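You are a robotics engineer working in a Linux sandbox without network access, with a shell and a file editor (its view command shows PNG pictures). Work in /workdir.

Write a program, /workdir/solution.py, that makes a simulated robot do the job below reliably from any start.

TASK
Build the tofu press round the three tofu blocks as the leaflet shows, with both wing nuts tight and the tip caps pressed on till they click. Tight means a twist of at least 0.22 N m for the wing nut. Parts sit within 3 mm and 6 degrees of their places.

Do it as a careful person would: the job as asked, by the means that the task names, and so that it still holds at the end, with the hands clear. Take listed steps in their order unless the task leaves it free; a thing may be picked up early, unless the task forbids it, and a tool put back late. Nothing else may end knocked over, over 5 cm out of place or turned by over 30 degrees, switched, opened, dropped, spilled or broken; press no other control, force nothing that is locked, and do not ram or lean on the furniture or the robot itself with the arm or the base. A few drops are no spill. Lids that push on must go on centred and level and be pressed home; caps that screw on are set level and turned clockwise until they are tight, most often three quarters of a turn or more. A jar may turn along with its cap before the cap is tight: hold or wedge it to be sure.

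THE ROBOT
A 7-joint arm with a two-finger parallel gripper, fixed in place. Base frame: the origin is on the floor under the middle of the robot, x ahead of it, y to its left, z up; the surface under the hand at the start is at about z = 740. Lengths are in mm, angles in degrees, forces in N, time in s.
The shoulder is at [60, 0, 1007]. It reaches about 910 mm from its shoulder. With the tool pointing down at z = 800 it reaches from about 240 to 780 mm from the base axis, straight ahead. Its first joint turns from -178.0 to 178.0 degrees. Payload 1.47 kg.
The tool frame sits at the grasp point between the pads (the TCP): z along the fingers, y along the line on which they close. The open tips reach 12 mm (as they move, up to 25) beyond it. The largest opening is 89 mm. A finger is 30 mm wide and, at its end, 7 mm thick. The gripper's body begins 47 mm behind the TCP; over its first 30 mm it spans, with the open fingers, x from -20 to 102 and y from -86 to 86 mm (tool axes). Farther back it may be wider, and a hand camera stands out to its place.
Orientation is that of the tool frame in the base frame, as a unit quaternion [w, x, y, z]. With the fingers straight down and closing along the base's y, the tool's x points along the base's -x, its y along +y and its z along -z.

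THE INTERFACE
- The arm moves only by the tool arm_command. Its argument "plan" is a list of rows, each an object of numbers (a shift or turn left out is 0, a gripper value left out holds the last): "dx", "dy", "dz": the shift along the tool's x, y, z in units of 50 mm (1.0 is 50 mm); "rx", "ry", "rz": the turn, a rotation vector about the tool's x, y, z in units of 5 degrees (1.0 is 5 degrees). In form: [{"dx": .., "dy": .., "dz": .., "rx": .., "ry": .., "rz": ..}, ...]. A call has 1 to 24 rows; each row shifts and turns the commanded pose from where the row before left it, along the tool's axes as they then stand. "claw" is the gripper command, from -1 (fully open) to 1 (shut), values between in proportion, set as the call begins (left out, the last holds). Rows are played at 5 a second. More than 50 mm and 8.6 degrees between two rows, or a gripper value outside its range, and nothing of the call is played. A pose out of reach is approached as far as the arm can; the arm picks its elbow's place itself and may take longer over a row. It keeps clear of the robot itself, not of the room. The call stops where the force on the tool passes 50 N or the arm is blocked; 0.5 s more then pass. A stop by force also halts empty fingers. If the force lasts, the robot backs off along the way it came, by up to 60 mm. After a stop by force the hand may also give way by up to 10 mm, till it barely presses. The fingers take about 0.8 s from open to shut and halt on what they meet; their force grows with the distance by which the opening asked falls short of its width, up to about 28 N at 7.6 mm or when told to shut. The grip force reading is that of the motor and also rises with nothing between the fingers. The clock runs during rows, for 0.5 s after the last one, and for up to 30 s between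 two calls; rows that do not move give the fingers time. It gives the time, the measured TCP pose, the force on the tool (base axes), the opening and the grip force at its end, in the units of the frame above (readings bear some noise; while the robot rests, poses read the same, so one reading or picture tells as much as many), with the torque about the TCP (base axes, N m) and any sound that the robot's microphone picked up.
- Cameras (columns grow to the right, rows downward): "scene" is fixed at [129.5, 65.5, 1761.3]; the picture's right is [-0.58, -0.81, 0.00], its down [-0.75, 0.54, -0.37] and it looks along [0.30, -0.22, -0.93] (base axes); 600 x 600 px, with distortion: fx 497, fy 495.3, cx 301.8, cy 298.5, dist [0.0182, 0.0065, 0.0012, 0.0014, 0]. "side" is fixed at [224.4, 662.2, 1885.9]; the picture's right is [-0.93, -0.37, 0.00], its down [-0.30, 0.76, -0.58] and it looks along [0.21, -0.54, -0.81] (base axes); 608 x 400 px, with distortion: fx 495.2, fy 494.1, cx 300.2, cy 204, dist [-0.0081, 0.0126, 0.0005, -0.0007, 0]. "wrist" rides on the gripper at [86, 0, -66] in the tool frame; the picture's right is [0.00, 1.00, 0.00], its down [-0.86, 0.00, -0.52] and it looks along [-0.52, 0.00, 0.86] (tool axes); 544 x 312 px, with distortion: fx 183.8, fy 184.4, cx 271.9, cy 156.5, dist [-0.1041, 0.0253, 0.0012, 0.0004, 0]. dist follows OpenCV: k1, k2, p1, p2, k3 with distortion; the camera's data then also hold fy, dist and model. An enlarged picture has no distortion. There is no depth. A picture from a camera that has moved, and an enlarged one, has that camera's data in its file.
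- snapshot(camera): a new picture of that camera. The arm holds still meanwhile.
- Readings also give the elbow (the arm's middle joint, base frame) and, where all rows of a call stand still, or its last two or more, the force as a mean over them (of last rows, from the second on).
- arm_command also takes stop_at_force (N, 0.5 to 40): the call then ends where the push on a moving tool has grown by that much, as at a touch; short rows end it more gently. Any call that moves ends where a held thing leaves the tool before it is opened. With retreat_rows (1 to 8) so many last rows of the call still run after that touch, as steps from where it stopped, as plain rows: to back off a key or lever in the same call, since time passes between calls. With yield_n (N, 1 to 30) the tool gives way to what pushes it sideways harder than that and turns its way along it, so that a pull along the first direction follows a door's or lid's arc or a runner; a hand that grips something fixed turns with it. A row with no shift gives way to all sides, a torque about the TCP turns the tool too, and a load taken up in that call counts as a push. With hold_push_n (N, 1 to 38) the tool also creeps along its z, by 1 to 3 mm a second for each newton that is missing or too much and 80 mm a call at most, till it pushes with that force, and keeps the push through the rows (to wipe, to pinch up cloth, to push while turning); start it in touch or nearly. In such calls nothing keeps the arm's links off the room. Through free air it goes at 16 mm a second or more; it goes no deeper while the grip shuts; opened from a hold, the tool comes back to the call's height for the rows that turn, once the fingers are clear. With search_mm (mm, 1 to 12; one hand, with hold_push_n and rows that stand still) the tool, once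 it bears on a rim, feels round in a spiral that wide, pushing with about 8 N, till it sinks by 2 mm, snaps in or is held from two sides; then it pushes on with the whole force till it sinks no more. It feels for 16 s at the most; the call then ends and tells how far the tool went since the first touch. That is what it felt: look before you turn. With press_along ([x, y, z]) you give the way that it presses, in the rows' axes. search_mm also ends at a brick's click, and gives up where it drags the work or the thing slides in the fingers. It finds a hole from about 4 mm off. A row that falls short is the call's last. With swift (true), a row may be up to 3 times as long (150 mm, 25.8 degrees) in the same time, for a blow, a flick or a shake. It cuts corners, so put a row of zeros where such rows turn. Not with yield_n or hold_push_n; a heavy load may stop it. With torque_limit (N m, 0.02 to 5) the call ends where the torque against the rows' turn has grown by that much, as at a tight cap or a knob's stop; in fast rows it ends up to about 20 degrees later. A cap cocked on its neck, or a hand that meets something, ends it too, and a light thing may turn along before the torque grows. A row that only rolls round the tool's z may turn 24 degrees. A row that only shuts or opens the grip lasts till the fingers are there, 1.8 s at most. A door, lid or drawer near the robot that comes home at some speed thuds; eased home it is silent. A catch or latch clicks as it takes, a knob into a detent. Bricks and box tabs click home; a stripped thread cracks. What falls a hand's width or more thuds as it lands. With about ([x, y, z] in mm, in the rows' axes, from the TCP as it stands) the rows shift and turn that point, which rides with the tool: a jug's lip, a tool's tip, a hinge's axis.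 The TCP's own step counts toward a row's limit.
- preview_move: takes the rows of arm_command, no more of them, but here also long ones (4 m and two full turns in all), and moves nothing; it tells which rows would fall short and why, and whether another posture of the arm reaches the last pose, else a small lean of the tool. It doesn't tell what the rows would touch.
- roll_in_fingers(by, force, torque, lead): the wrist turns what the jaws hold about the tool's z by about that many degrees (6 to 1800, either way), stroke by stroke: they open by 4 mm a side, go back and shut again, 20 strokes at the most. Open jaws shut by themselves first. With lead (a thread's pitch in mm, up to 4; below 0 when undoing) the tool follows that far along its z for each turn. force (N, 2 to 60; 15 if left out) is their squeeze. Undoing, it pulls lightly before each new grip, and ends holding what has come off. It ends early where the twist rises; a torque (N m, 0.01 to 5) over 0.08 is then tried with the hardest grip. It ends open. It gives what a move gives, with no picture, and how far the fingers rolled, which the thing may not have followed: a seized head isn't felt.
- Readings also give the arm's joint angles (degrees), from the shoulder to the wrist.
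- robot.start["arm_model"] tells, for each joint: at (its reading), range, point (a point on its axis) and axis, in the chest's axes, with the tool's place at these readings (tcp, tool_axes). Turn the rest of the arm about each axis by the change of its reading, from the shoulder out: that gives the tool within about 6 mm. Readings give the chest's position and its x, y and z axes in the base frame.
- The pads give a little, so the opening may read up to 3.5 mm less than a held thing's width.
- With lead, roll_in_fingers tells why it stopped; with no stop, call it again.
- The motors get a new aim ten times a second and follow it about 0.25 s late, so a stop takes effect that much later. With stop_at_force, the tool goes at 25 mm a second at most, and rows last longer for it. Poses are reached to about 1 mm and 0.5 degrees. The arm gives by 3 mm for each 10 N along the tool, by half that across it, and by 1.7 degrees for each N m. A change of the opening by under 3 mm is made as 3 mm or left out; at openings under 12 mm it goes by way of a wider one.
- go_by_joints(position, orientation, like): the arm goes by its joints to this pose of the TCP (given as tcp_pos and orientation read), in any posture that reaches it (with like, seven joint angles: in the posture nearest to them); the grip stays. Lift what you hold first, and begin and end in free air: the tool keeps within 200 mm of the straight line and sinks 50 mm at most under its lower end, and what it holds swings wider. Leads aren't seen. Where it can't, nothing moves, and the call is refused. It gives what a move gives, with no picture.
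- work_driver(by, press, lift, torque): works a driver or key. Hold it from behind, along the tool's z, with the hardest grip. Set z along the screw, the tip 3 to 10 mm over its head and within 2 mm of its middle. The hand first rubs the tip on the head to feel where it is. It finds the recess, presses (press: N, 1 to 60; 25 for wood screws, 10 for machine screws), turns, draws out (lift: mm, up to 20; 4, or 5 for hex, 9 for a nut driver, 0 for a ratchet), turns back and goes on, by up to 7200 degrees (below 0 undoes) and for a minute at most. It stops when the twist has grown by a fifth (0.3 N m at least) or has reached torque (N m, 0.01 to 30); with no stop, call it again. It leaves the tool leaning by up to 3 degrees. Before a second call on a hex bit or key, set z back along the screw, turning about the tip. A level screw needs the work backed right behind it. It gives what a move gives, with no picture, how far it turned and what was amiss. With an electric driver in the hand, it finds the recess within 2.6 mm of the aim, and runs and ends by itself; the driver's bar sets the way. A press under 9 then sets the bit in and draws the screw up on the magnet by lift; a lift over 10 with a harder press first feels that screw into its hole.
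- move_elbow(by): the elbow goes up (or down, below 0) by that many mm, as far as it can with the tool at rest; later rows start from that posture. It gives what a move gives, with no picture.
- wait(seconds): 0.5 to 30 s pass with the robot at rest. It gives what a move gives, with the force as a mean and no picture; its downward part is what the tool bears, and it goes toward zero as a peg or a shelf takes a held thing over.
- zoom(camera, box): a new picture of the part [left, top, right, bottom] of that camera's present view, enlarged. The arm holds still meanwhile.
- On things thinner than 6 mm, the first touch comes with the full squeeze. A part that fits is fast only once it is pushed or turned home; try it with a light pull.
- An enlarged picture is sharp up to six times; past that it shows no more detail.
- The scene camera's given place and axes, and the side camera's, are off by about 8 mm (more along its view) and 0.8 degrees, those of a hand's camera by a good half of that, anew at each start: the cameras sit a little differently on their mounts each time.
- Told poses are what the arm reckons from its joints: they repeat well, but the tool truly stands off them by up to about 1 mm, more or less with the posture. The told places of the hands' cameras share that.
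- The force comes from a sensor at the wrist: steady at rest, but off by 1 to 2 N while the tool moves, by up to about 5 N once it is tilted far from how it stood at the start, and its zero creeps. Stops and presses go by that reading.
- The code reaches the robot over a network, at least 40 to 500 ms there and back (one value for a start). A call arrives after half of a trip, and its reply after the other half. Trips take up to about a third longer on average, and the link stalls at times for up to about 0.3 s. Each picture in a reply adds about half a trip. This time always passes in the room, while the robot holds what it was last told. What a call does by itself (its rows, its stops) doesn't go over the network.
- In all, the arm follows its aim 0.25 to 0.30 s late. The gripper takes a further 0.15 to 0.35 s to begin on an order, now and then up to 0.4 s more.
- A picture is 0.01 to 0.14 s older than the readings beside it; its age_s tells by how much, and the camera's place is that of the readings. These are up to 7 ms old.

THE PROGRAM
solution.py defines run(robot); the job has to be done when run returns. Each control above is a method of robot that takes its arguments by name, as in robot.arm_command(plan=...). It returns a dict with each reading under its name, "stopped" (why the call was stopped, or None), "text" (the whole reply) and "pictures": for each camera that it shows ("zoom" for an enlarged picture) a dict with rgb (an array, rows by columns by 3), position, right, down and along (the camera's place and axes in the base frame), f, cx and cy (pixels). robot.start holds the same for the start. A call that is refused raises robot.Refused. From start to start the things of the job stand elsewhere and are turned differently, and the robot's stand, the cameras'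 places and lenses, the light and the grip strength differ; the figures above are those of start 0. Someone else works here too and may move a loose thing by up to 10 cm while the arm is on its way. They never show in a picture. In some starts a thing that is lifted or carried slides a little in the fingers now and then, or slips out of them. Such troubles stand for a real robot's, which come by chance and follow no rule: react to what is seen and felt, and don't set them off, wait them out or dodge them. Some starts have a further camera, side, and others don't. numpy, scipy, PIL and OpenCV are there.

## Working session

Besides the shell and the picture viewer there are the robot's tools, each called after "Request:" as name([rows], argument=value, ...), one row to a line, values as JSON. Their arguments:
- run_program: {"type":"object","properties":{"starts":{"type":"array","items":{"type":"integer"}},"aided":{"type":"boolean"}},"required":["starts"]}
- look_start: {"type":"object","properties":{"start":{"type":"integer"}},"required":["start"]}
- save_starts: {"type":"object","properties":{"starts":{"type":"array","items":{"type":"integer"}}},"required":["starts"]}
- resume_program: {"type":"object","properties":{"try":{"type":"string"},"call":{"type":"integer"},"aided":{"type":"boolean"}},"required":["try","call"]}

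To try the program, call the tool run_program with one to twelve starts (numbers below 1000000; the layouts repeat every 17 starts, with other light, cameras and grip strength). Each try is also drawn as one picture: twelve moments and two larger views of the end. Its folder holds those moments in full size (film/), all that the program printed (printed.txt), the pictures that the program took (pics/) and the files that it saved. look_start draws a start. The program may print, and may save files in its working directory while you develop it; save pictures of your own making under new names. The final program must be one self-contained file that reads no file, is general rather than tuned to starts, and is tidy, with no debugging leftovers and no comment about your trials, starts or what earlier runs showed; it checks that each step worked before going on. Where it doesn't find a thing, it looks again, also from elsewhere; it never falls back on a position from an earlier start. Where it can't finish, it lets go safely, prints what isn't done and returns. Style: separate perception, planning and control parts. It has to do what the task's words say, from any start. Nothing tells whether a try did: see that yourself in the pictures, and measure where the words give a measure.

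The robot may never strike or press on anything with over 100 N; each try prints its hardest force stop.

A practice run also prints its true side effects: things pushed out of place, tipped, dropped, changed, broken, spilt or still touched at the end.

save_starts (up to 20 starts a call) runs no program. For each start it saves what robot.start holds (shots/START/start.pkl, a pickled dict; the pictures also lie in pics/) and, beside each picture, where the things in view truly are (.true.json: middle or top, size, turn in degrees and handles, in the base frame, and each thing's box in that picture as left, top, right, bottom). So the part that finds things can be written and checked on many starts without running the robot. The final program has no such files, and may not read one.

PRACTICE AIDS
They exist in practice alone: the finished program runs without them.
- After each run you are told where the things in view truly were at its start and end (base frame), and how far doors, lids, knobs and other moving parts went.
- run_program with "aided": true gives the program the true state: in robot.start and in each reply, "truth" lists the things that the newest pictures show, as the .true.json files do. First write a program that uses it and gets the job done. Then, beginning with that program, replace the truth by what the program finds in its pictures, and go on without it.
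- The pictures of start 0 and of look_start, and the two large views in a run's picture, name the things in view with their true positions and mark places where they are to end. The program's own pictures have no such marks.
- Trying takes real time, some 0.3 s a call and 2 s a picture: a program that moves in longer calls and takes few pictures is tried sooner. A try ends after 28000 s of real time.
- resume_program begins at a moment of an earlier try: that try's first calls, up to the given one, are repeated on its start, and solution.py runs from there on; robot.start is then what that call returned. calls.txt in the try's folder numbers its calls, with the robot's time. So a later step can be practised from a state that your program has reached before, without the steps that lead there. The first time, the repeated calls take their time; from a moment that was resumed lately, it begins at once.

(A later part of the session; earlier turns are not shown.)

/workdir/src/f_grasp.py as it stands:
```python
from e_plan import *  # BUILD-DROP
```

View /tmp/m.png

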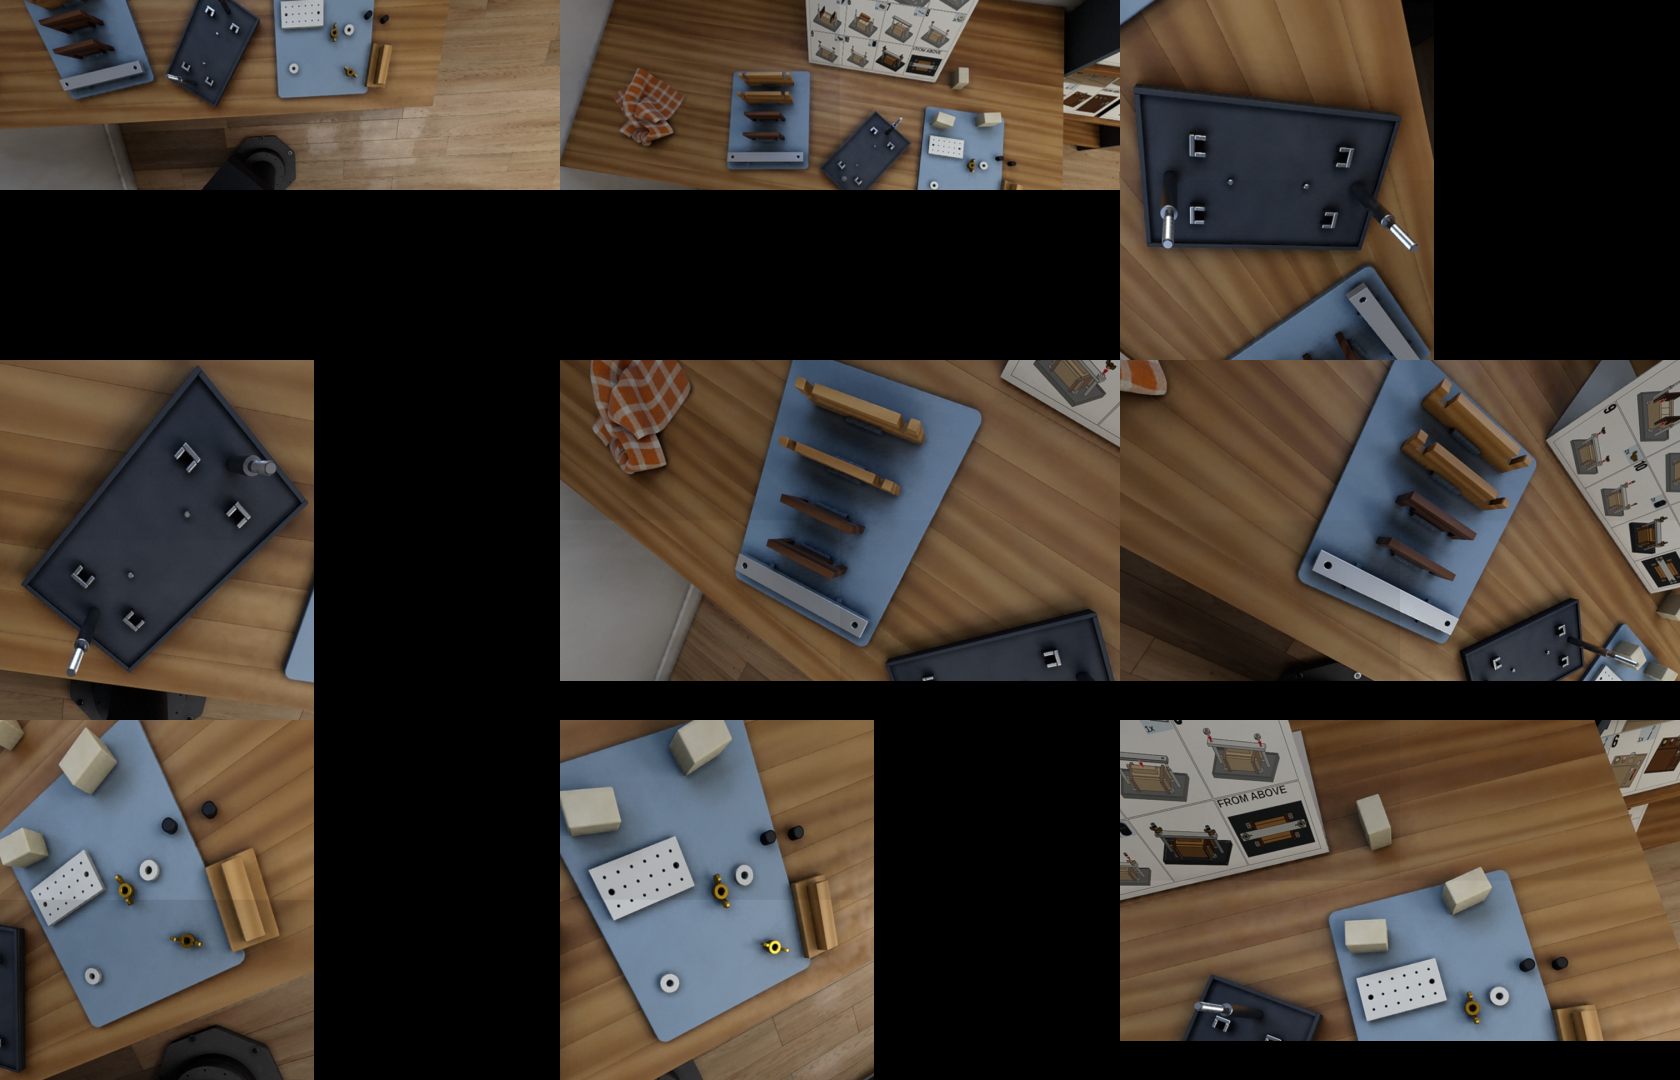

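```bash
cd /workdir && ls -la . src tools data && wc -l src/*.py && cat src/a_geometry.py src/b_parts.py
```

```text
.:
total 44
drwxr-xr-x  9 agent agent 4096 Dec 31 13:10 .
drwxr-xr-x 22 root  root  4096 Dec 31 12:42 ..
drwxr-xr-x  2 agent agent 4096 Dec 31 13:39 data
drwxr-xr-x  2 agent agent 4096 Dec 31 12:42 pics
drwxr-xr-x 12 agent agent 4096 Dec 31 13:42 runs
drwxr-xr-x 29 agent agent 4096 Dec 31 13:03 shots
-rw-r--r--  1 agent agent 1872 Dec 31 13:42 solution.py
drwxr-xr-x  3 agent agent 4096 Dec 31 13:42 src
drwxr-xr-x  3 agent agent 4096 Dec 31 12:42 start0
drwxr-xr-x  2 agent agent 4096 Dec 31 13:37 tools

data:
total 56516
drwxr-xr-x 2 agent agent     4096 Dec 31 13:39 .
drwxr-xr-x 9 agent agent     4096 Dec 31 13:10 ..
-rw-r--r-- 1 agent agent  6699332 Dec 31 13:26 exp1.pkl
-rw-r--r-- 1 agent agent 14880726 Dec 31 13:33 exp2.pkl
-rw-r--r-- 1 agent agent 31952032 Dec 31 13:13 geo0.pkl
-rw-r--r-- 1 agent agent  4322330 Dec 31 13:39 hand.pkl
-rw-r--r-- 1 agent agent      176 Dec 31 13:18 he0.npy

src:
total 76
drwxr-xr-x 3 agent agent 4096 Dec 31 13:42 .
drwxr-xr-x 9 agent agent 4096 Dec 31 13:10 ..
drwxr-xr-x 2 agent agent 4096 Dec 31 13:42 __pycache__
-rw-r--r-- 1 agent agent 9203 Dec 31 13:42 a_geometry.py
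-rw-r--r-- 1 agent agent 9168 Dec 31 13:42 b_parts.py
-rw-r--r-- 1 agent agent 8140 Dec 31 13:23 c_fit.py
-rw-r--r-- 1 agent agent   34 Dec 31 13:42 d_detect.py
-rw-r--r-- 1 agent agent 9842 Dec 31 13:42 e_plan.py
-rw-r--r-- 1 agent agent 2885 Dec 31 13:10 explore.py
-rw-r--r-- 1 agent agent   35 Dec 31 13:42 f_grasp.py
-rw-r--r-- 1 agent agent 7320 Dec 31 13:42 g_control.py

tools:
total 36
drwxr-xr-x 2 agent agent 4096 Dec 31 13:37 .
drwxr-xr-x 9 agent agent 4096 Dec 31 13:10 ..
-rw-r--r-- 1 agent agent 3380 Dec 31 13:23 dim_parts.py
-rw-r--r-- 1 agent agent 1125 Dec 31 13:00 dump.py
-rw-r--r-- 1 agent agent  741 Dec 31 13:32 exp2.py
-rw-r--r-- 1 agent agent  808 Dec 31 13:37 hand.py
-rw-r--r-- 1 agent agent 1740 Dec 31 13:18 measure.py
-rw-r--r-- 1 agent agent 3119 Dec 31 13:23 measure2.py
-rw-r--r-- 1 agent agent  809 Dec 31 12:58 montage.py
  218 src/a_geometry.py
  197 src/b_parts.py
  159 src/c_fit.py
    1 src/d_detect.py
  205 src/e_plan.py
   44 src/explore.py
    1 src/f_grasp.py
  146 src/g_control.py
  971 total
"""Builds the tofu press round the three tofu blocks, in the order of the leaflet.

The file has five parts: geometry and part models, perception, planning, control, and the job.
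Lengths are in mm and angles in degrees. A pose is a 4 x 4 matrix in the robot's base frame.
"""
import functools
import itertools
from dataclasses import dataclass, field

import cv2
import numpy as np
from scipy.spatial.transform import Rotation

# ======================================================================================
# Geometry
# ======================================================================================

X, Y, Z = np.eye(3)


def unit(v):
    v = np.asarray(v, float)
    return v / np.maximum(np.linalg.norm(v, axis=-1, keepdims=True), 1e-12)


def wrap(angle, period=360.0):
    return (angle + period / 2) % period - period / 2


def turn(axis, angle):
    """The rotation matrix for a turn about an axis."""
    return cv2.Rodrigues(unit(axis) * np.radians(angle))[0]


def turn_vector(rotation):
    """The rotation vector of a matrix, in degrees."""
    return np.degrees(Rotation.from_matrix(rotation[:3, :3]).as_rotvec())


def turn_between(a, b):
    """The least rotation that takes direction a to direction b."""
    return turn(np.cross(a, b), angle_between(a, b))


def angle_between(a, b):
    return float(np.degrees(np.arccos(np.clip(unit(a) @ unit(b), -1, 1))))


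def heading(v):
    return float(np.degrees(np.arctan2(v[1], v[0])))


def pose(position=(0, 0, 0), rotation=None):
    result = np.eye(4)
    result[:3, 3] = position
    if rotation is not None:
        result[:3, :3] = rotation
    return result


def inverse(frame):
    return pose(-frame[:3, :3].T @ frame[:3, 3], frame[:3, :3].T)


def apply(frame, points):
    return np.asarray(points, float) @ frame[:3, :3].T + frame[:3, 3]


def shifted(frame, shift):
    return pose(frame[:3, 3] + shift, frame[:3, :3])


def nudged(frame, step):
    """A pose shifted by step[:3] and turned about its own origin by step[3:] (radians)."""
    return pose(frame[:3, 3] + step[:3], cv2.Rodrigues(np.array(step[3:6], float))[0] @ frame[:3, :3])


def gap(a, b):
    """How far two poses lie apart: (mm, degrees)."""
    return (float(np.linalg.norm(a[:3, 3] - b[:3, 3])),
            float(np.linalg.norm(turn_vector(a[:3, :3].T @ b[:3, :3]))))


def grid(*axes):
    return np.stack(np.meshgrid(*axes, indexing="ij"), -1).reshape(-1, len(axes)).astype(float)


def spaced(low, high, step):
    return np.linspace(low, high, max(2, int(np.ceil((high - low) / step)) + 1))


class Shape:
    """A rigid shape: convex solids, and sample points on the edges that a camera can see.

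    An edge sample is a row: point, tangent, the normals of its two faces, the radius by which the
    edge is rounded, its side (+1 or -1 on the outline of a cylinder, else 0) and its weight.
    """

    def __init__(self, spacing):
        self.spacing = spacing
        self.edges = np.zeros((0, 15))
        self.solids = []
        self.corners = np.zeros((0, 3))

    def _add(self, points, tangent, first, second, radius=0.0, side=0.0, weight=1.0):
        rows = np.zeros((len(points), 15))
        rows[:, 0:3], rows[:, 3:6], rows[:, 6:9], rows[:, 9:12] = points, tangent, first, second
        rows[:, 12:] = radius, side, weight
        self.edges = np.vstack([self.edges, rows])

    def _along(self, a, b):
        count = max(1, int(round(np.linalg.norm(b - a) / self.spacing)))
        return a + np.outer((np.arange(count) + 0.5) / count, b - a)

    def _solid(self, normals, corners):
        normals = np.asarray(normals, float)
        self.solids.append((normals, (corners @ normals.T).max(0)))
        self.corners = np.vstack([self.corners, corners])

    def line(self, a, b, first, second, radius=0.0, weight=1.0):
        a, b = np.asarray(a, float), np.asarray(b, float)
        inset = radius * (first + second) / (1 + first @ second)
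        self._add(self._along(a, b) - inset, unit(b - a), first, second, radius, 0, weight)
        return self

    def ring(self, centre, radius, facing, rounding=0.0, hole=False, weight=1.0):
        """A circular edge about z, on a face that looks up (facing 1) or down (-1)."""
        count = max(8, 2 * int(np.pi * radius / min(self.spacing, 2.0)))
        angles = 2 * np.pi * (np.arange(count) + 0.5) / count
        out = np.stack([np.cos(angles), np.sin(angles), 0 * angles], 1)
        points = np.asarray(centre) + (radius - rounding) * out - rounding * facing * Z
        self._add(points, np.cross(Z, out), facing * Z, facing * Z if hole else out, rounding, 0, weight)
        return self

    def rod(self, x, y, radius, low, high, weight=1.0):
        """An upright cylinder, without the rings at its ends."""
        for side in (-1, 1):
            axis = self._along(np.array([x, y, low + 0.5]), np.array([x, y, high - 0.5]))
            self._add(axis, Z, X, X, radius, side, weight)
        out = np.array([turn(Z, a)[:, 0] for a in range(0, 360, 30)])
        corners = np.vstack([radius * out @ turn(Z, 15) + [x, y, z] for z in (low, high)])
        self._solid(np.vstack([out, Z, -Z]), corners)
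        return self

    def block(self, low, high):
        """A box that is solid but shows no edges of its own."""
        self._solid(np.vstack([np.eye(3), -np.eye(3)]), grid(*zip(low, high)))
        return self

    def slab(self, outline, low, high, rounding=0.0, weight=1.0, solid=False, skip=()):
        """An outline in x and z (anticlockwise), drawn out along y from low to high."""
        points = np.array([[x, 0, z] for x, z in outline], float)
        sides = unit(np.roll(points, -1, 0) - points)
        normals = np.cross(Y, sides)
        for i, (a, b) in enumerate(zip(points, np.roll(points, -1, 0))):
            if i in skip:
                continue
            self.line(a + low * Y, b + low * Y, normals[i], -Y, rounding, weight)
            self.line(a + high * Y, b + high * Y, normals[i], Y, rounding, weight)
            if sides[i] @ normals[i - 1] < -0.9:
                self.line(a + low * Y, a + high * Y, normals[i - 1], normals[i], rounding, weight)
        if solid:
            self._solid(np.vstack([normals, Y, -Y]), np.vstack([points + low * Y, points + high * Y]))
        return self

    def box(self, a, b, rounding=0.0, weight=1.0):
        (x0, y0, z0), (x1, y1, z1) = np.minimum(a, b), np.maximum(a, b)
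        self.slab([(x0, z0), (x1, z0), (x1, z1), (x0, z1)], y0, y1, rounding, weight)
        return self.block((x0, y0, z0), (x1, y1, z1))

    def bounds(self):
        return np.array([self.corners.min(0), self.corners.max(0)])

    def skin(self):
        """Points spread over the shape's edges and round sides."""
        limb = self.edges[self.edges[:, 13] > 0]
        sides = [limb[:, :3] + limb[:, 12:13] * turn(Z, a)[:, 0] for a in range(0, 360, 60)]
        return np.vstack([self.corners, self.edges[self.edges[:, 13] == 0, :3]] + sides)

    def distance(self, points):
        """About how far points (in the shape's frame) lie outside it; below 0 inside."""
        return np.min([(points @ normals.T - offsets).max(-1) for normals, offsets in self.solids], 0)

    def touches(self, points, margin):
        """Whether any of the points (in the shape's frame) comes nearer than a margin."""
        near = points[((points > self.bounds[0] - margin) & (points < self.bounds[1] + margin)).all(1)]
        return len(near) > 0 and self.distance(near).min() < margin

    def hides(self, eye, points, grow=-0.35):
        """Which points the shape hides from the eye (all in the shape's frame)."""
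        hidden = np.zeros(len(points), bool)
        for normals, offsets in self.solids:
            rate = (eye - points) @ normals.T
            rate[np.abs(rate) < 1e-9] = 1e-9
            meet = (offsets + grow - points @ normals.T) / rate
            enter = np.where(rate < 0, meet, 0).max(1)
            leave = np.where(rate > 0, meet, 1).min(1)
            hidden |= np.maximum(enter, 0) < np.minimum(leave, 1)
        return hidden

    def seen_from(self, eye):
        """The visible edge samples: points, tangents, outward directions, weights, and which are outline."""
        e = self.edges
        point, tangent, first, second, side = e[:, 0:3], e[:, 3:6], e[:, 6:9], e[:, 9:12], e[:, 13]
        sight = unit(eye - point)
        a, b = (first * sight).sum(1), (second * sight).sum(1)
        across = unit(np.cross(tangent, sight))
        middle = unit(first + second)
        across *= np.where(side != 0, side, np.where((across * middle).sum(1) < 0, -1, 1))[:, None]
        outline = (side != 0) | (np.minimum(a, b) < 0.0)
        point = point + e[:, 12:13] * np.where(outline[:, None], across, middle)
        seen = ((side != 0) | (np.maximum(a, b) > 0.06)) & (np.abs((tangent * sight).sum(1)) < 0.96)
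        seen[seen] = ~self.hides(eye, point[seen])
        weight = e[:, 14] * np.linalg.norm(np.cross(tangent, sight), axis=1)
        weight *= np.where(outline | ((first * second).sum(1) > 0.99), 1.0, 0.35)
        return point[seen], tangent[seen], across[seen], weight[seen], outline[seen]
from a_geometry import *  # BUILD-DROP

# ======================================================================================
# Models: the hand, the parts of the press, and where the leaflet puts them
# ======================================================================================

WIDEST = 88.8
PAD_HALF_WIDTH, PAD_LENGTH = 15.0, 37.0
CAMERA_MOUNT = pose((86.5, 0, -66.6), [[0, -0.856, -0.517], [1, 0, 0], [0, -0.517, 0.856]])

# Heights and distances in the frame of the press, whose origin is the middle of its underside.
FLOOR, POST_X, SHOULDER, POST_TOP = 16.0, 98.0, 100.0, 150.0
WALL_X, WALL_Y, TOFU_PITCH = 58.0, 34.0, 33.0
MAT_THICKNESS = 10.0


def tip_depth(opening):
    """How far the finger tips reach beyond the TCP: they swing on links of 55 mm."""
    return np.sqrt(55.0 ** 2 - (opening / 2 - 8.9) ** 2) - 30.2


def gripper_shape(opening):
    """The hand in the tool frame. All but the fingers has some room to spare."""
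    return _gripper_shape(round(float(opening)))


@functools.lru_cache(maxsize=None)
def _gripper_shape(opening):
    shape, inner, tip = Shape(8), opening / 2, tip_depth(opening)
    for side in (-1, 1):
        shape.box((-16, side * inner, tip - 38), (16, side * (inner + 6.8), tip))
        shape.box((-8.5, side * (inner + 6), tip - 40), (8.5, side * (inner + 15), tip - 7.5))
        shape.box((-18, side * min(inner + 2, 25), -50), (18, side * (inner + 21), tip - 38))
        shape.box((-12, side * (inner + 20), -90), (12, side * (58 + 0.75 * inner), tip - 47))
    shape.spacing = 20
    shape.slab([(-42, -155), (42, -155), (30, -45), (-30, -45)], -57, 57, solid=True)
    return shape.slab([(30, -145), (119, -105), (104, -61), (72, -66), (30, -118)], -17, 17, solid=True)


def base_shape():
    shape = Shape(6).block((-125, -75, 0), (125, 75, FLOOR))
    for side in (-1, 1):
        shape.box((-125, side * 75, 0), (125, side * 70.3, 20), 0.4, 0.5)
        shape.box((side * 125, -75, 0), (side * 120.3, 75, 20), 0.4, 0.5)
    shape.spacing = 3
    for side in (-1, 1):
        x = side * POST_X
        shape.rod(x, 0, 6.9, FLOOR, SHOULDER, 0.4).ring((x, 0, SHOULDER - 0.4), 6.9, 1, 0.3)
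        shape.rod(x, 0, 3.9, SHOULDER, POST_TOP - 1).ring((x, 0, POST_TOP), 3.0, 1, hole=True)
        shape.rod(side * 40, 0, 2.9, FLOOR, 21).ring((side * 40, 0, 21.5), 2.9, 1, 0.8)
        for y in (-WALL_Y, WALL_Y):
            shape.box((side * 75.6, y - 9.4, FLOOR), (side * 80, y + 9.4, 27), 0.4)
            for cheek in (-1, 1):
                shape.box((side * 75.6, y + cheek * 5.5, FLOOR), (side * 65.3, y + cheek * 9.4, 27), 0.4)
    return shape


def plate_shape():
    shape = Shape(3).box((-52, -28, -5), (52, 28, 5), 0.3)
    for x, y, face in itertools.product(range(-40, 41, 16), (-16, 0, 16), (-1, 1)):
        shape.ring((x, y, 5 * face), 3.5 if abs(x) == 40 and y == 0 else 1.7, face, hole=True, weight=0.5)
    return shape


def wall_shape(half_length, slot_x, up):
    """A wall with two slots to half its height, which open upward (up 1) or downward (-1)."""
    inner, outer = slot_x - 5.6, slot_x + 5.6
    half = [(half_length, -30), (half_length, 30), (outer, 30), (outer, -0.4), (inner, -0.4), (inner, 30)]
    outline = half + [(-x, z) for x, z in half[::-1]]
    shape = Shape(3.3).slab([(up * x, up * z) for x, z in outline], -5, 5, 0.4)
    for left, right, top in ((-half_length, half_length, -0.4), (-half_length, -outer, 30),
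                             (-inner, inner, 30), (outer, half_length, 30)):
        low, high = sorted((-30 * up, top * up))
        shape.block((left, -5, low), (right, 5, high))
    return shape


def bar_shape():
    shape = Shape(4).box((-113, -14, -6), (113, 14, 6), 0.4)
    for side, face in itertools.product((-1, 1), repeat=2):
        shape.ring((side * POST_X, 0, 6 * face), 4.7, face, hole=True)
    return shape


def washer_shape():
    shape = Shape(2).rod(0, 0, 12, -3.4, 3.4).block((-7, -7, -4), (7, 7, 4))
    for face in (-1, 1):
        shape.ring((0, 0, 4 * face), 12, face, 1.2).ring((0, 0, 3.7 * face), 4.7, face, hole=True)
    return shape


def nut_shape():
    shape = Shape(1.9).rod(0, 0, 9, -10, 2.2).ring((0, 0, 2.7), 9, 1, 0.6).ring((0, 0, -10), 9, -1, 0.6)
    shape.ring((0, 0, 2.1), 4.3, 1, hole=True).ring((0, 0, -9.8), 4.3, -1, hole=True)
    wing = [(8.5, -8), (19.8, -3.8), (20.6, 7.3), (18.6, 9.6), (13.4, 9.9), (8.5, 2.6)]
    for outline in (wing, [(-x, z) for x, z in wing[::-1]]):
        shape.slab(outline, -1.9, 1.9, 0.3, solid=True, skip=[5])
    return shape


def cap_shape():
    shape = Shape(2).rod(0, 0, 7.9, -8, 7.2).ring((0, 0, 8), 7.9, 1, 1.5).ring((0, 0, -8), 7.9, -1, 0.6)
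    return shape.ring((0, 0, 8), 6.2, 1, hole=True, weight=0.4).ring((0, 0, -8), 4.3, -1, hole=True, weight=0.4)


@dataclass(eq=False)
class Hold:
    """A way to take a part: the line on which the fingers close, the width, and the face they touch."""

    axis: np.ndarray
    width: float
    face: np.ndarray
    depths: tuple
    offsets: tuple


def flat_hold(axis, width, low, high, depths, offsets):
    return Hold(axis, width, grid(*[spaced(a, b, 1.5) if a < b else [a] for a, b in zip(low, high)]),
                depths, offsets)


@dataclass(eq=False)
class Kind:
    """A kind of part, in a frame at its middle with z up as it is built in."""

    name: str
    shape: Shape
    colour: str
    places: list
    holds: list
    rests: tuple
    entry: float
    reversible: bool = False
    round: bool = False
    on_post: bool = False

    @property
    def radius(self):
        return float(np.linalg.norm(self.shape.corners, axis=1).max())

    def below(self, rotation):
        """How far the part reaches below its middle when it is turned so."""
        return float(-(self.shape.corners @ rotation[2, :3]).min())

    def righted(self, frame):
        """Of the poses that look alike, the one whose z points up the most."""
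        return frame @ pose(rotation=turn(Y, 180)) if self.reversible and frame[2, 2] < 0 else frame

    def error(self, frame, goal):
        """How far a pose is from a goal or from one that looks alike: (mm, degrees)."""
        if self.reversible and frame[:3, 2] @ goal[:3, 2] < 0:
            frame = frame @ pose(rotation=turn(Y, 180))
        if self.on_post:
            return gap(frame, goal)[0], angle_between(frame[:3, 2], goal[:3, 2])
        return min(gap(frame @ pose(rotation=turn(Z, a)), goal) for a in (0, 180))


def on_posts(height):
    return [pose((side * POST_X, 0, height)) for side in (-1, 1)]


PLATE = Kind("drain plate", plate_shape(), "white", [pose((0, 0, FLOOR + 5))],
             [flat_hold(Y, 56, (-52, 0, -5), (52, 0, 5), (8.3, 7, 5.5), (0, 8, 16, 22, 28, 36))],
             rests=(Z,), entry=13, reversible=True)
TOFU = Kind("tofu block", Shape(3).box((-15.5, -25, -21), (15.5, 25, 21), 1.7), "cream",
            [pose((x, 0, FLOOR + 31)) for x in (0, -TOFU_PITCH, TOFU_PITCH)],
            [flat_hold(Y, 50, (-15, 0, -20), (15, 0, 20), (32, 26, 20), (0, 4, 8)),
             flat_hold(X, 31, (0, -24, -20), (0, 24, 20), (32, 26, 20), (0, 6, 12))],
            rests=(Z, X, Y), entry=46, reversible=True)
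LONG_WALL = Kind("long wall", wall_shape(75, WALL_X, 1), "wood",
                 [pose((0, side * WALL_Y, FLOOR + 30)) for side in (-1, 1)],
                 [flat_hold(Y, 10, (-52, 0, 0), (52, 0, 30), (20, 13, 6.6), (0, 8, 16, 26, 38))],
                 rests=(Z, Y), entry=56)
SHORT_WALL = Kind("short wall", wall_shape(51, WALL_Y, -1), "dark wood",
                  [pose((side * WALL_X, 0, FLOOR + 30), turn(Z, 90)) for side in (-1, 1)],
                  [flat_hold(Y, 10, (-51, 0, 0), (51, 0, 30), (20, 13, 6.6), (0, 6, 11, 18, 26, 34, 42))],
                  rests=(Z, Y), entry=64)
BLOCK = Kind("press block", Shape(4).box((-52, -28, -16), (52, 28, -5.5), 0.5).box((-45, -11, -5.5), (45, 11, 16), 0.6),
             "wood", [pose((0, 0, FLOOR + 68))],
             [flat_hold(Y, 22, (-45, 0, -5), (45, 0, 16), (17, 13, 9), (0, 8, 16, 24, 32))],
             rests=(Z, -Z), entry=13)
BAR = Kind("cross bar", bar_shape(), "steel", [pose((0, 0, SHOULDER + 6))],
           [flat_hold(Y, 28, (-60, 0, -6), (60, 0, 6), (10, 8, 6, 4.5), (0, 12, 24, 40))],
           rests=(Z, Y), entry=55, reversible=True)
WASHER = Kind("nylon washer", washer_shape(), "white", on_posts(SHOULDER + 16),
              [flat_hold(Y, 24, (0, 0, -3), (0, 0, 3), (5.6, 4.5), (0, 4, 7, 10))],
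              rests=(Z, X), entry=43, reversible=True, round=True, on_post=True)
NUT = Kind("wing nut", nut_shape(), "brass", on_posts(SHOULDER + 30),
           [flat_hold(X, 41.1, (0, 0, -3), (0, 0, 7.5), (13, 10, 7), (0, 4, 7, 10)),
            flat_hold(Y, 18, (0, 0, -9), (0, 0, 2), (10, 7.5), (0, 4, 8))],
           rests=(Z, Y, -Z), entry=35, on_post=True)
CAP = Kind("tip cap", cap_shape(), "black", on_posts(POST_TOP - 4),
           [flat_hold(Y, 16, (0, 0, -7), (0, 0, 6.5), (11, 9, 7), (0, 4, 7, 10))],
           rests=(Z, X, -Z), entry=18, round=True, on_post=True)

LEAFLET_ORDER = (PLATE, TOFU, LONG_WALL, SHORT_WALL, BLOCK, BAR, WASHER, NUT, CAP)
BASE = Kind("base", base_shape(), "slate", [], [], rests=(Z,), entry=0)
```

```bash
cd /workdir && cat src/c_fit.py src/g_control.py
```

```text
from b_parts import *  # BUILD-DROP

# ======================================================================================
# Perception: pictures, and fitting a shape to their edges
# ======================================================================================


class View:
    """A pinhole picture from the wrist camera, with the pose of the tool that took it."""

    def __init__(self, rgb, focal, centre, tool, mount, opening):
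        self.rgb, self.focal, self.centre = rgb, float(focal), np.asarray(centre, float)
        self.tool, self.mount, self.opening = tool, mount, opening
        self.screens = [(gripper_shape(opening), tool)]
        self.tone = cv2.GaussianBlur(np.sqrt(rgb.astype(np.float32) + 6.0) * 16.0, (0, 0), 0.8)
        self.cache = {}

    @property
    def camera(self):
        return self.tool @ self.mount

    def project(self, points):
        """Pixels and depths of points in the base frame."""
        camera = self.camera
        local = (np.asarray(points, float) - camera[:3, 3]) @ camera[:3, :3]
        depth = np.maximum(local[..., 2], 1.0)
        return self.focal * local[..., :2] / depth[..., None] + self.centre, depth

    def rays(self, pixels):
        flat = (np.asarray(pixels, float) - self.centre) / self.focal
        return unit(np.concatenate([flat, np.ones(flat.shape[:-1] + (1,))], -1)) @ self.camera[:3, :3].T

    def on_level(self, pixels, height):
        """Where the rays of these pixels meet a level plane."""
        eye, rays = self.camera[:3, 3], self.rays(pixels)
        return eye + rays * ((height - eye[2]) / np.minimum(rays[..., 2:], -1e-3))

    def contains(self, pixels, margin=2):
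        rows, columns = self.rgb.shape[:2]
        return ((pixels >= margin) & (pixels < [columns - 1 - margin, rows - 1 - margin])).all(-1)

    def shows(self, points):
        """Which points lie in the picture and behind none of the known screens."""
        shown = self.contains(self.project(points)[0])
        for shape, frame in self.screens:
            back = inverse(frame)
            shown[shown] = ~shape.hides(apply(back, self.camera[:3, 3]), apply(back, points[shown]))
        return shown


def sample(image, pixels):
    """An image's values at pixels of any array shape."""
    flat = pixels.reshape(-1, 2).astype(np.float32)
    padded = np.zeros((len(flat) // 1024 + 1, 1024, 2), np.float32)
    padded.reshape(-1, 2)[:len(flat)] = flat
    values = cv2.remap(image, padded, None, cv2.INTER_LINEAR, borderMode=cv2.BORDER_REPLICATE)
    return values.reshape((-1,) + image.shape[2:])[:len(flat)].reshape(pixels.shape[:-1] + image.shape[2:])


class EdgeMatch:
    """The visible edge samples of a placed shape in one view, each with the picture's edge near it."""

    HALF_CONTRAST = 4.0

    def __init__(self, shape, frame, view, reach):
        camera = view.camera
        local, tangent, out, weight, outline = shape.seen_from(apply(inverse(frame), camera[:3, 3]))
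        shown = view.shows(apply(frame, local))
        self.share = weight[shown].sum() / max(weight.sum(), 1e-6)
        self.points, self.weight, self.outline = apply(frame, local[shown]), weight[shown], outline[shown]
        self.pixels, depth = view.project(self.points)
        self.scale = depth / view.focal
        along = unit(view.project(self.points + 0.1 * tangent[shown] @ frame[:3, :3].T)[0] - self.pixels)
        outward = view.project(self.points + 0.1 * out[shown] @ frame[:3, :3].T)[0] - self.pixels
        self.normals = along[:, ::-1] * [1, -1]
        self.normals *= np.where((self.normals * outward).sum(1) < 0, -1, 1)[:, None]
        slant = -(self.normals * (self.pixels - view.centre)).sum(1) / view.focal
        self.slopes = np.column_stack([self.normals, slant]) @ camera[:3, :3].T
        self.offsets = self.support = np.zeros(len(self.points))
        if len(self.points):
            self._search(view, along, max(reach / np.median(self.scale), 1.5))

    def _search(self, view, along, reach):
        """Finds for each sample the clearest edge within reach (pixels) across it."""
        steps = np.arange(-int(reach * 1.5) - 3, int(reach * 1.5) + 4)
        line = self.pixels[:, None] + steps[:, None] * self.normals[:, None]
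        profile = sum(sample(view.tone, line + shift * along[:, None]) for shift in (-1.5, 0, 1.5)) / 3
        slope = np.linalg.norm(profile[:, 2:] - profile[:, :-2], axis=2) / (2 * np.sqrt(3))
        before, here, after = slope[:, :-2], slope[:, 1:-1], slope[:, 2:]
        place = steps[2:-2] + np.clip((after - before) / (2 * (2 * here - before - after) + 1e-6), -0.5, 0.5)
        clear = np.maximum(here - 0.8, 0)
        merit = (here >= before) * (here > after) * np.exp(-0.5 * (place / reach) ** 2)
        best = np.argmax(merit * clear / (clear + 3 * self.HALF_CONTRAST), 1)
        pick = np.arange(len(best)), best
        self.offsets = place[pick] * self.scale
        self.support = (merit * clear / (clear + self.HALF_CONTRAST))[pick]

    def trust(self, spread):
        """Robust weights of the samples, given how far (mm) they may still be off."""
        spread = np.maximum(spread, 0.7 * self.scale)
        return self.weight * self.support / (1 + (self.offsets / spread) ** 2) / spread ** 2

    def jacobian(self, pivot):
        """How the samples move across their edges as the shape shifts and turns about a pivot."""
        return np.hstack([self.slopes, np.cross(self.points - pivot, self.slopes)])


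def stiffness(shift, tilt, rotation=None):
    """The weight matrix of a prior: standard deviations in mm and degrees along a frame's axes."""
    spread = np.concatenate([np.broadcast_to(shift, 3), np.radians(np.broadcast_to(tilt, 3))])
    axes = np.kron(np.eye(2), np.eye(3) if rotation is None else rotation)
    return axes @ np.diag(1 / spread ** 2) @ axes.T


@dataclass
class Fit:
    """A pose with how well the pictures' edges and colours bear it out (0 to 1)."""

    frame: np.ndarray
    edges: float
    matches: list = field(default_factory=list, repr=False)
    colour: float = 1.0

    @property
    def score(self):
        return self.edges * self.colour


def fit_shape(shape, frame, views, reaches=(3, 2, 1.2, 0.8, 0.5, 0.4), prior=None, play=0.08):
    """Moves a shape till its edges lie on those of the views.

    The prior is a pose and its stiffness. Each view may shift a little (play), as the arm's own
    idea of its pose is not exact.
    """
    anchor, hold = prior or (frame, stiffness(10, 15))
    count = len(views)
    shifts = np.zeros((count, 3))
    for reach in reaches:
        matches = [EdgeMatch(shape, shifted(frame, s), view, reach) for s, view in zip(shifts, views)]
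        jacobians = [match.jacobian(frame[:3, 3]) for match in matches]
        for spread in (reach, reach / 2, reach / 3):
            error = np.concatenate([anchor[:3, 3] - frame[:3, 3],
                                    cv2.Rodrigues(anchor[:3, :3] @ frame[:3, :3].T)[0].ravel()])
            matrix = np.diag(np.r_[np.zeros(6), np.full(3 * count, (play if count > 1 else 1e-3) ** -2)])
            matrix[:6, :6] = hold
            pull = matrix @ np.concatenate([error, -shifts.ravel()])
            for i, (match, jacobian) in enumerate(zip(matches, jacobians)):
                columns = np.r_[0:6, 6 + 3 * i:9 + 3 * i]
                rows = np.hstack([jacobian, match.slopes])
                weighted = rows.T * match.trust(spread)
                matrix[np.ix_(columns, columns)] += weighted @ rows
                pull[columns] += weighted @ match.offsets
            step = np.linalg.solve(matrix, pull)
            frame, shifts = nudged(frame, step), shifts + step[6:].reshape(-1, 3)
            for match, jacobian, shift in zip(matches, jacobians, step[6:].reshape(-1, 3)):
                match.offsets = match.offsets - jacobian @ step[:6] - match.slopes @ shift
    matches = [EdgeMatch(shape, shifted(frame, s), view, 0.4) for s, view in zip(shifts, views)]
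    weight = sum(match.weight.sum() for match in matches)
    return Fit(frame, float(sum(match.weight @ match.support for match in matches) / (weight + 3)), matches)
from f_grasp import *  # BUILD-DROP

# ======================================================================================
# Control: the arm, the gripper and the wrist camera
# ======================================================================================


class Setback(Exception):
    """A step did not work out."""


class Arm:
    """Moves the tool. It keeps track of the commanded pose, from which the rows of a call count."""

    def __init__(self, robot):
        self.robot, self.state = robot, robot.start
        self.aim = self.tool

    @property
    def tool(self):
        return pose(self.state["tcp_pos"], Rotation.from_quat(np.roll(self.state["orientation"], -1)).as_matrix())

    @property
    def joints(self):
        return np.array(self.state["joint angles"], float)

    @property
    def opening(self):
        return float(self.state["grip_width"])

    @property
    def squeeze(self):
        return float(self.state["grasp_force"])

    @property
    def force(self):
        return np.array(self.state.get("mean force", self.state["wrist_force"]), float)

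    @staticmethod
    def _rows(start, goal, speed, spin):
        shift, rotation = goal[:3, 3] - start[:3, 3], turn_vector(start[:3, :3].T @ goal[:3, :3])
        angle = np.linalg.norm(rotation)
        count = int(np.ceil(max(np.linalg.norm(shift) / (speed / 5), angle / (spin / 5), 1)))
        rows = []
        for i in range(count):
            local = shift @ start[:3, :3] @ turn(rotation, angle * i / count)
            values = np.concatenate([local / 50, rotation / 5]) / count
            rows.append(dict(zip(("dx", "dy", "dz", "rx", "ry", "rz"), values.tolist())))
        return rows

    def move(self, *goals, speed=120.0, spin=35.0, settle=2, **options):
        """Goes through poses in straight lines (mm and degrees a second). Returns why it stopped, if it did."""
        starts = (self.aim,) + goals[:-1]
        rows = [row for a, b in zip(starts, goals) for row in self._rows(a, b, speed, spin)] + [{}] * settle
        for first in range(0, len(rows), 24):
            self.state = self.robot.arm_command(plan=rows[first:first + 24], **options)
            if self.state["stopped"]:
                break
        tool, goal = self.tool, goals[-1]
        line = unit(goal[:3, 3] - starts[-1][:3, 3])
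        if self.state["stopped"] and set(options) == {"stop_at_force"}:
            self.aim = shifted(goal, line * (line @ (tool[:3, 3] - goal[:3, 3])))
        elif self.state["stopped"] or {"hold_push_n", "yield_n"} & set(options):
            self.aim = tool
        elif np.linalg.norm(self.force) > 4 or gap(starts[-1], goal)[0] < 1.5:
            self.aim = goal
        else:
            error = np.concatenate([tool[:3, 3] - goal[:3, 3], np.radians(turn_vector(tool @ inverse(goal)))])
            self.aim = nudged(goal, error * (0.5 if np.linalg.norm(error[:3]) < 1.2 else 0.9))
        return self.state["stopped"]

    def swing(self, goal, joints):
        """Goes to a pose by the joints. Returns why it stopped, if it did."""
        orientation = np.roll(Rotation.from_matrix(goal[:3, :3]).as_quat(), 1)
        try:
            self.state = self.robot.go_by_joints(position=goal[:3, 3].tolist(), orientation=orientation.tolist(),
                                                 like=joints.tolist())
        except self.robot.Refused as refusal:
            return str(refusal)
        self.aim = self.tool
        return self.state["stopped"]

    def grip(self, opening):
        claw = float(np.clip(1 - 2 * opening / WIDEST, -1, 1))
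        self.state = self.robot.arm_command(plan=[{}], claw=claw)

    def rest(self):
        self.state = self.robot.wait(seconds=0.5)


class Camera:
    """Takes enlarged pictures with the wrist camera."""

    FIELD = np.array([1.5, 0.85])
    SHARPEST = 6.0

    def __init__(self, arm):
        self.arm, self.mount = arm, CAMERA_MOUNT
        lens = arm.robot.start["pictures"]["wrist"]
        self.size = np.array(lens["rgb"].shape[1::-1], float)
        self.matrix = np.array([[lens["f"], 0, lens["cx"]], [0, lens.get("fy", lens["f"]), lens["cy"]], [0, 0, 1]])
        self.distortion = np.array(lens.get("dist", np.zeros(5)), float)
        self.offsets = []

    def _zoom(self, low, high):
        """The picture of a box given in undistorted picture coordinates at a depth of 1."""
        rays = grid(np.linspace(low[0], high[0], 3), np.linspace(low[1], high[1], 3), [1])
        pixels = cv2.projectPoints(rays, np.zeros(3), np.zeros(3), self.matrix, self.distortion)[0][:, 0]
        box = np.clip([pixels.min(0) - 1, pixels.max(0) + 1], 0, self.size)
        return self.arm.robot.zoom(camera="wrist", box=box.ravel().tolist())["pictures"]["zoom"]

    def _tool_at(self, picture):
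        """The tool's pose from the camera's told place, which is finer than the arm's reading."""
        axes = Rotation.from_matrix(np.transpose([picture["right"], picture["down"], picture["along"]]))
        tool = pose(picture["position"], axes.as_matrix()) @ inverse(CAMERA_MOUNT)
        if len(self.offsets) < 15:
            self.offsets.append(self.arm.tool[:3, 3] - tool[:3, 3])
        return shifted(tool, np.median(self.offsets, 0))

    def view(self, points=None, tiles=1):
        """A view that shows the given points (or all ahead of the fingers), pieced from so many pictures."""
        low, high = -self.FIELD, self.FIELD * [1, 0.2]
        if points is not None:
            local = apply(inverse(self.arm.tool @ self.mount), points)
            flat = np.clip(local[:, :2] / np.maximum(local[:, 2:], 5), -self.FIELD, self.FIELD)
            low, high = flat.min(0), flat.max(0)
        whole = self.size / self.matrix[0, 0]
        layouts = [np.array([across, down]) for across in range(1, tiles + 1) for down in range(1, tiles // across + 1)]
        zooms = [min(self.SHARPEST, *(whole * layout / (high - low + 1e-6))) for layout in layouts]
        best = int(np.argmax([zoom * 0.97 ** layout.prod() for zoom, layout in zip(zooms, layouts)]))
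        layout, span = layouts[best], np.minimum(whole * layouts[best] / zooms[best], 2 * self.FIELD)
        low = np.clip((low + high - span) / 2, -self.FIELD, self.FIELD - span)
        cells = grid(range(layout[0]), range(layout[1]))
        pictures = [self._zoom(low + span * cell / layout, low + span * (cell + 1) / layout) for cell in cells]
        rgb, focal, centre = pictures[0]["rgb"], pictures[0]["f"], (pictures[0]["cx"], pictures[0]["cy"])
        if len(pictures) > 1:
            focal = max(picture["f"] for picture in pictures)
            centre, size = -low * focal, (span * focal).astype(int)
            rgb = np.zeros((size[1], size[0], 3), np.uint8)
            for cell, picture in zip(cells, pictures):
                scale = focal / picture["f"]
                warp = np.column_stack([scale * np.eye(2), centre - scale * np.array([picture["cx"], picture["cy"]])])
                left, top = (size * cell / layout).astype(int)
                rgb[top:, left:] = cv2.warpAffine(picture["rgb"], warp, size.tolist(), flags=cv2.INTER_CUBIC,
                                                  borderMode=cv2.BORDER_REPLICATE)[top:, left:]
        return View(rgb, focal, centre, self._tool_at(pictures[-1]), self.mount, self.arm.opening)
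```

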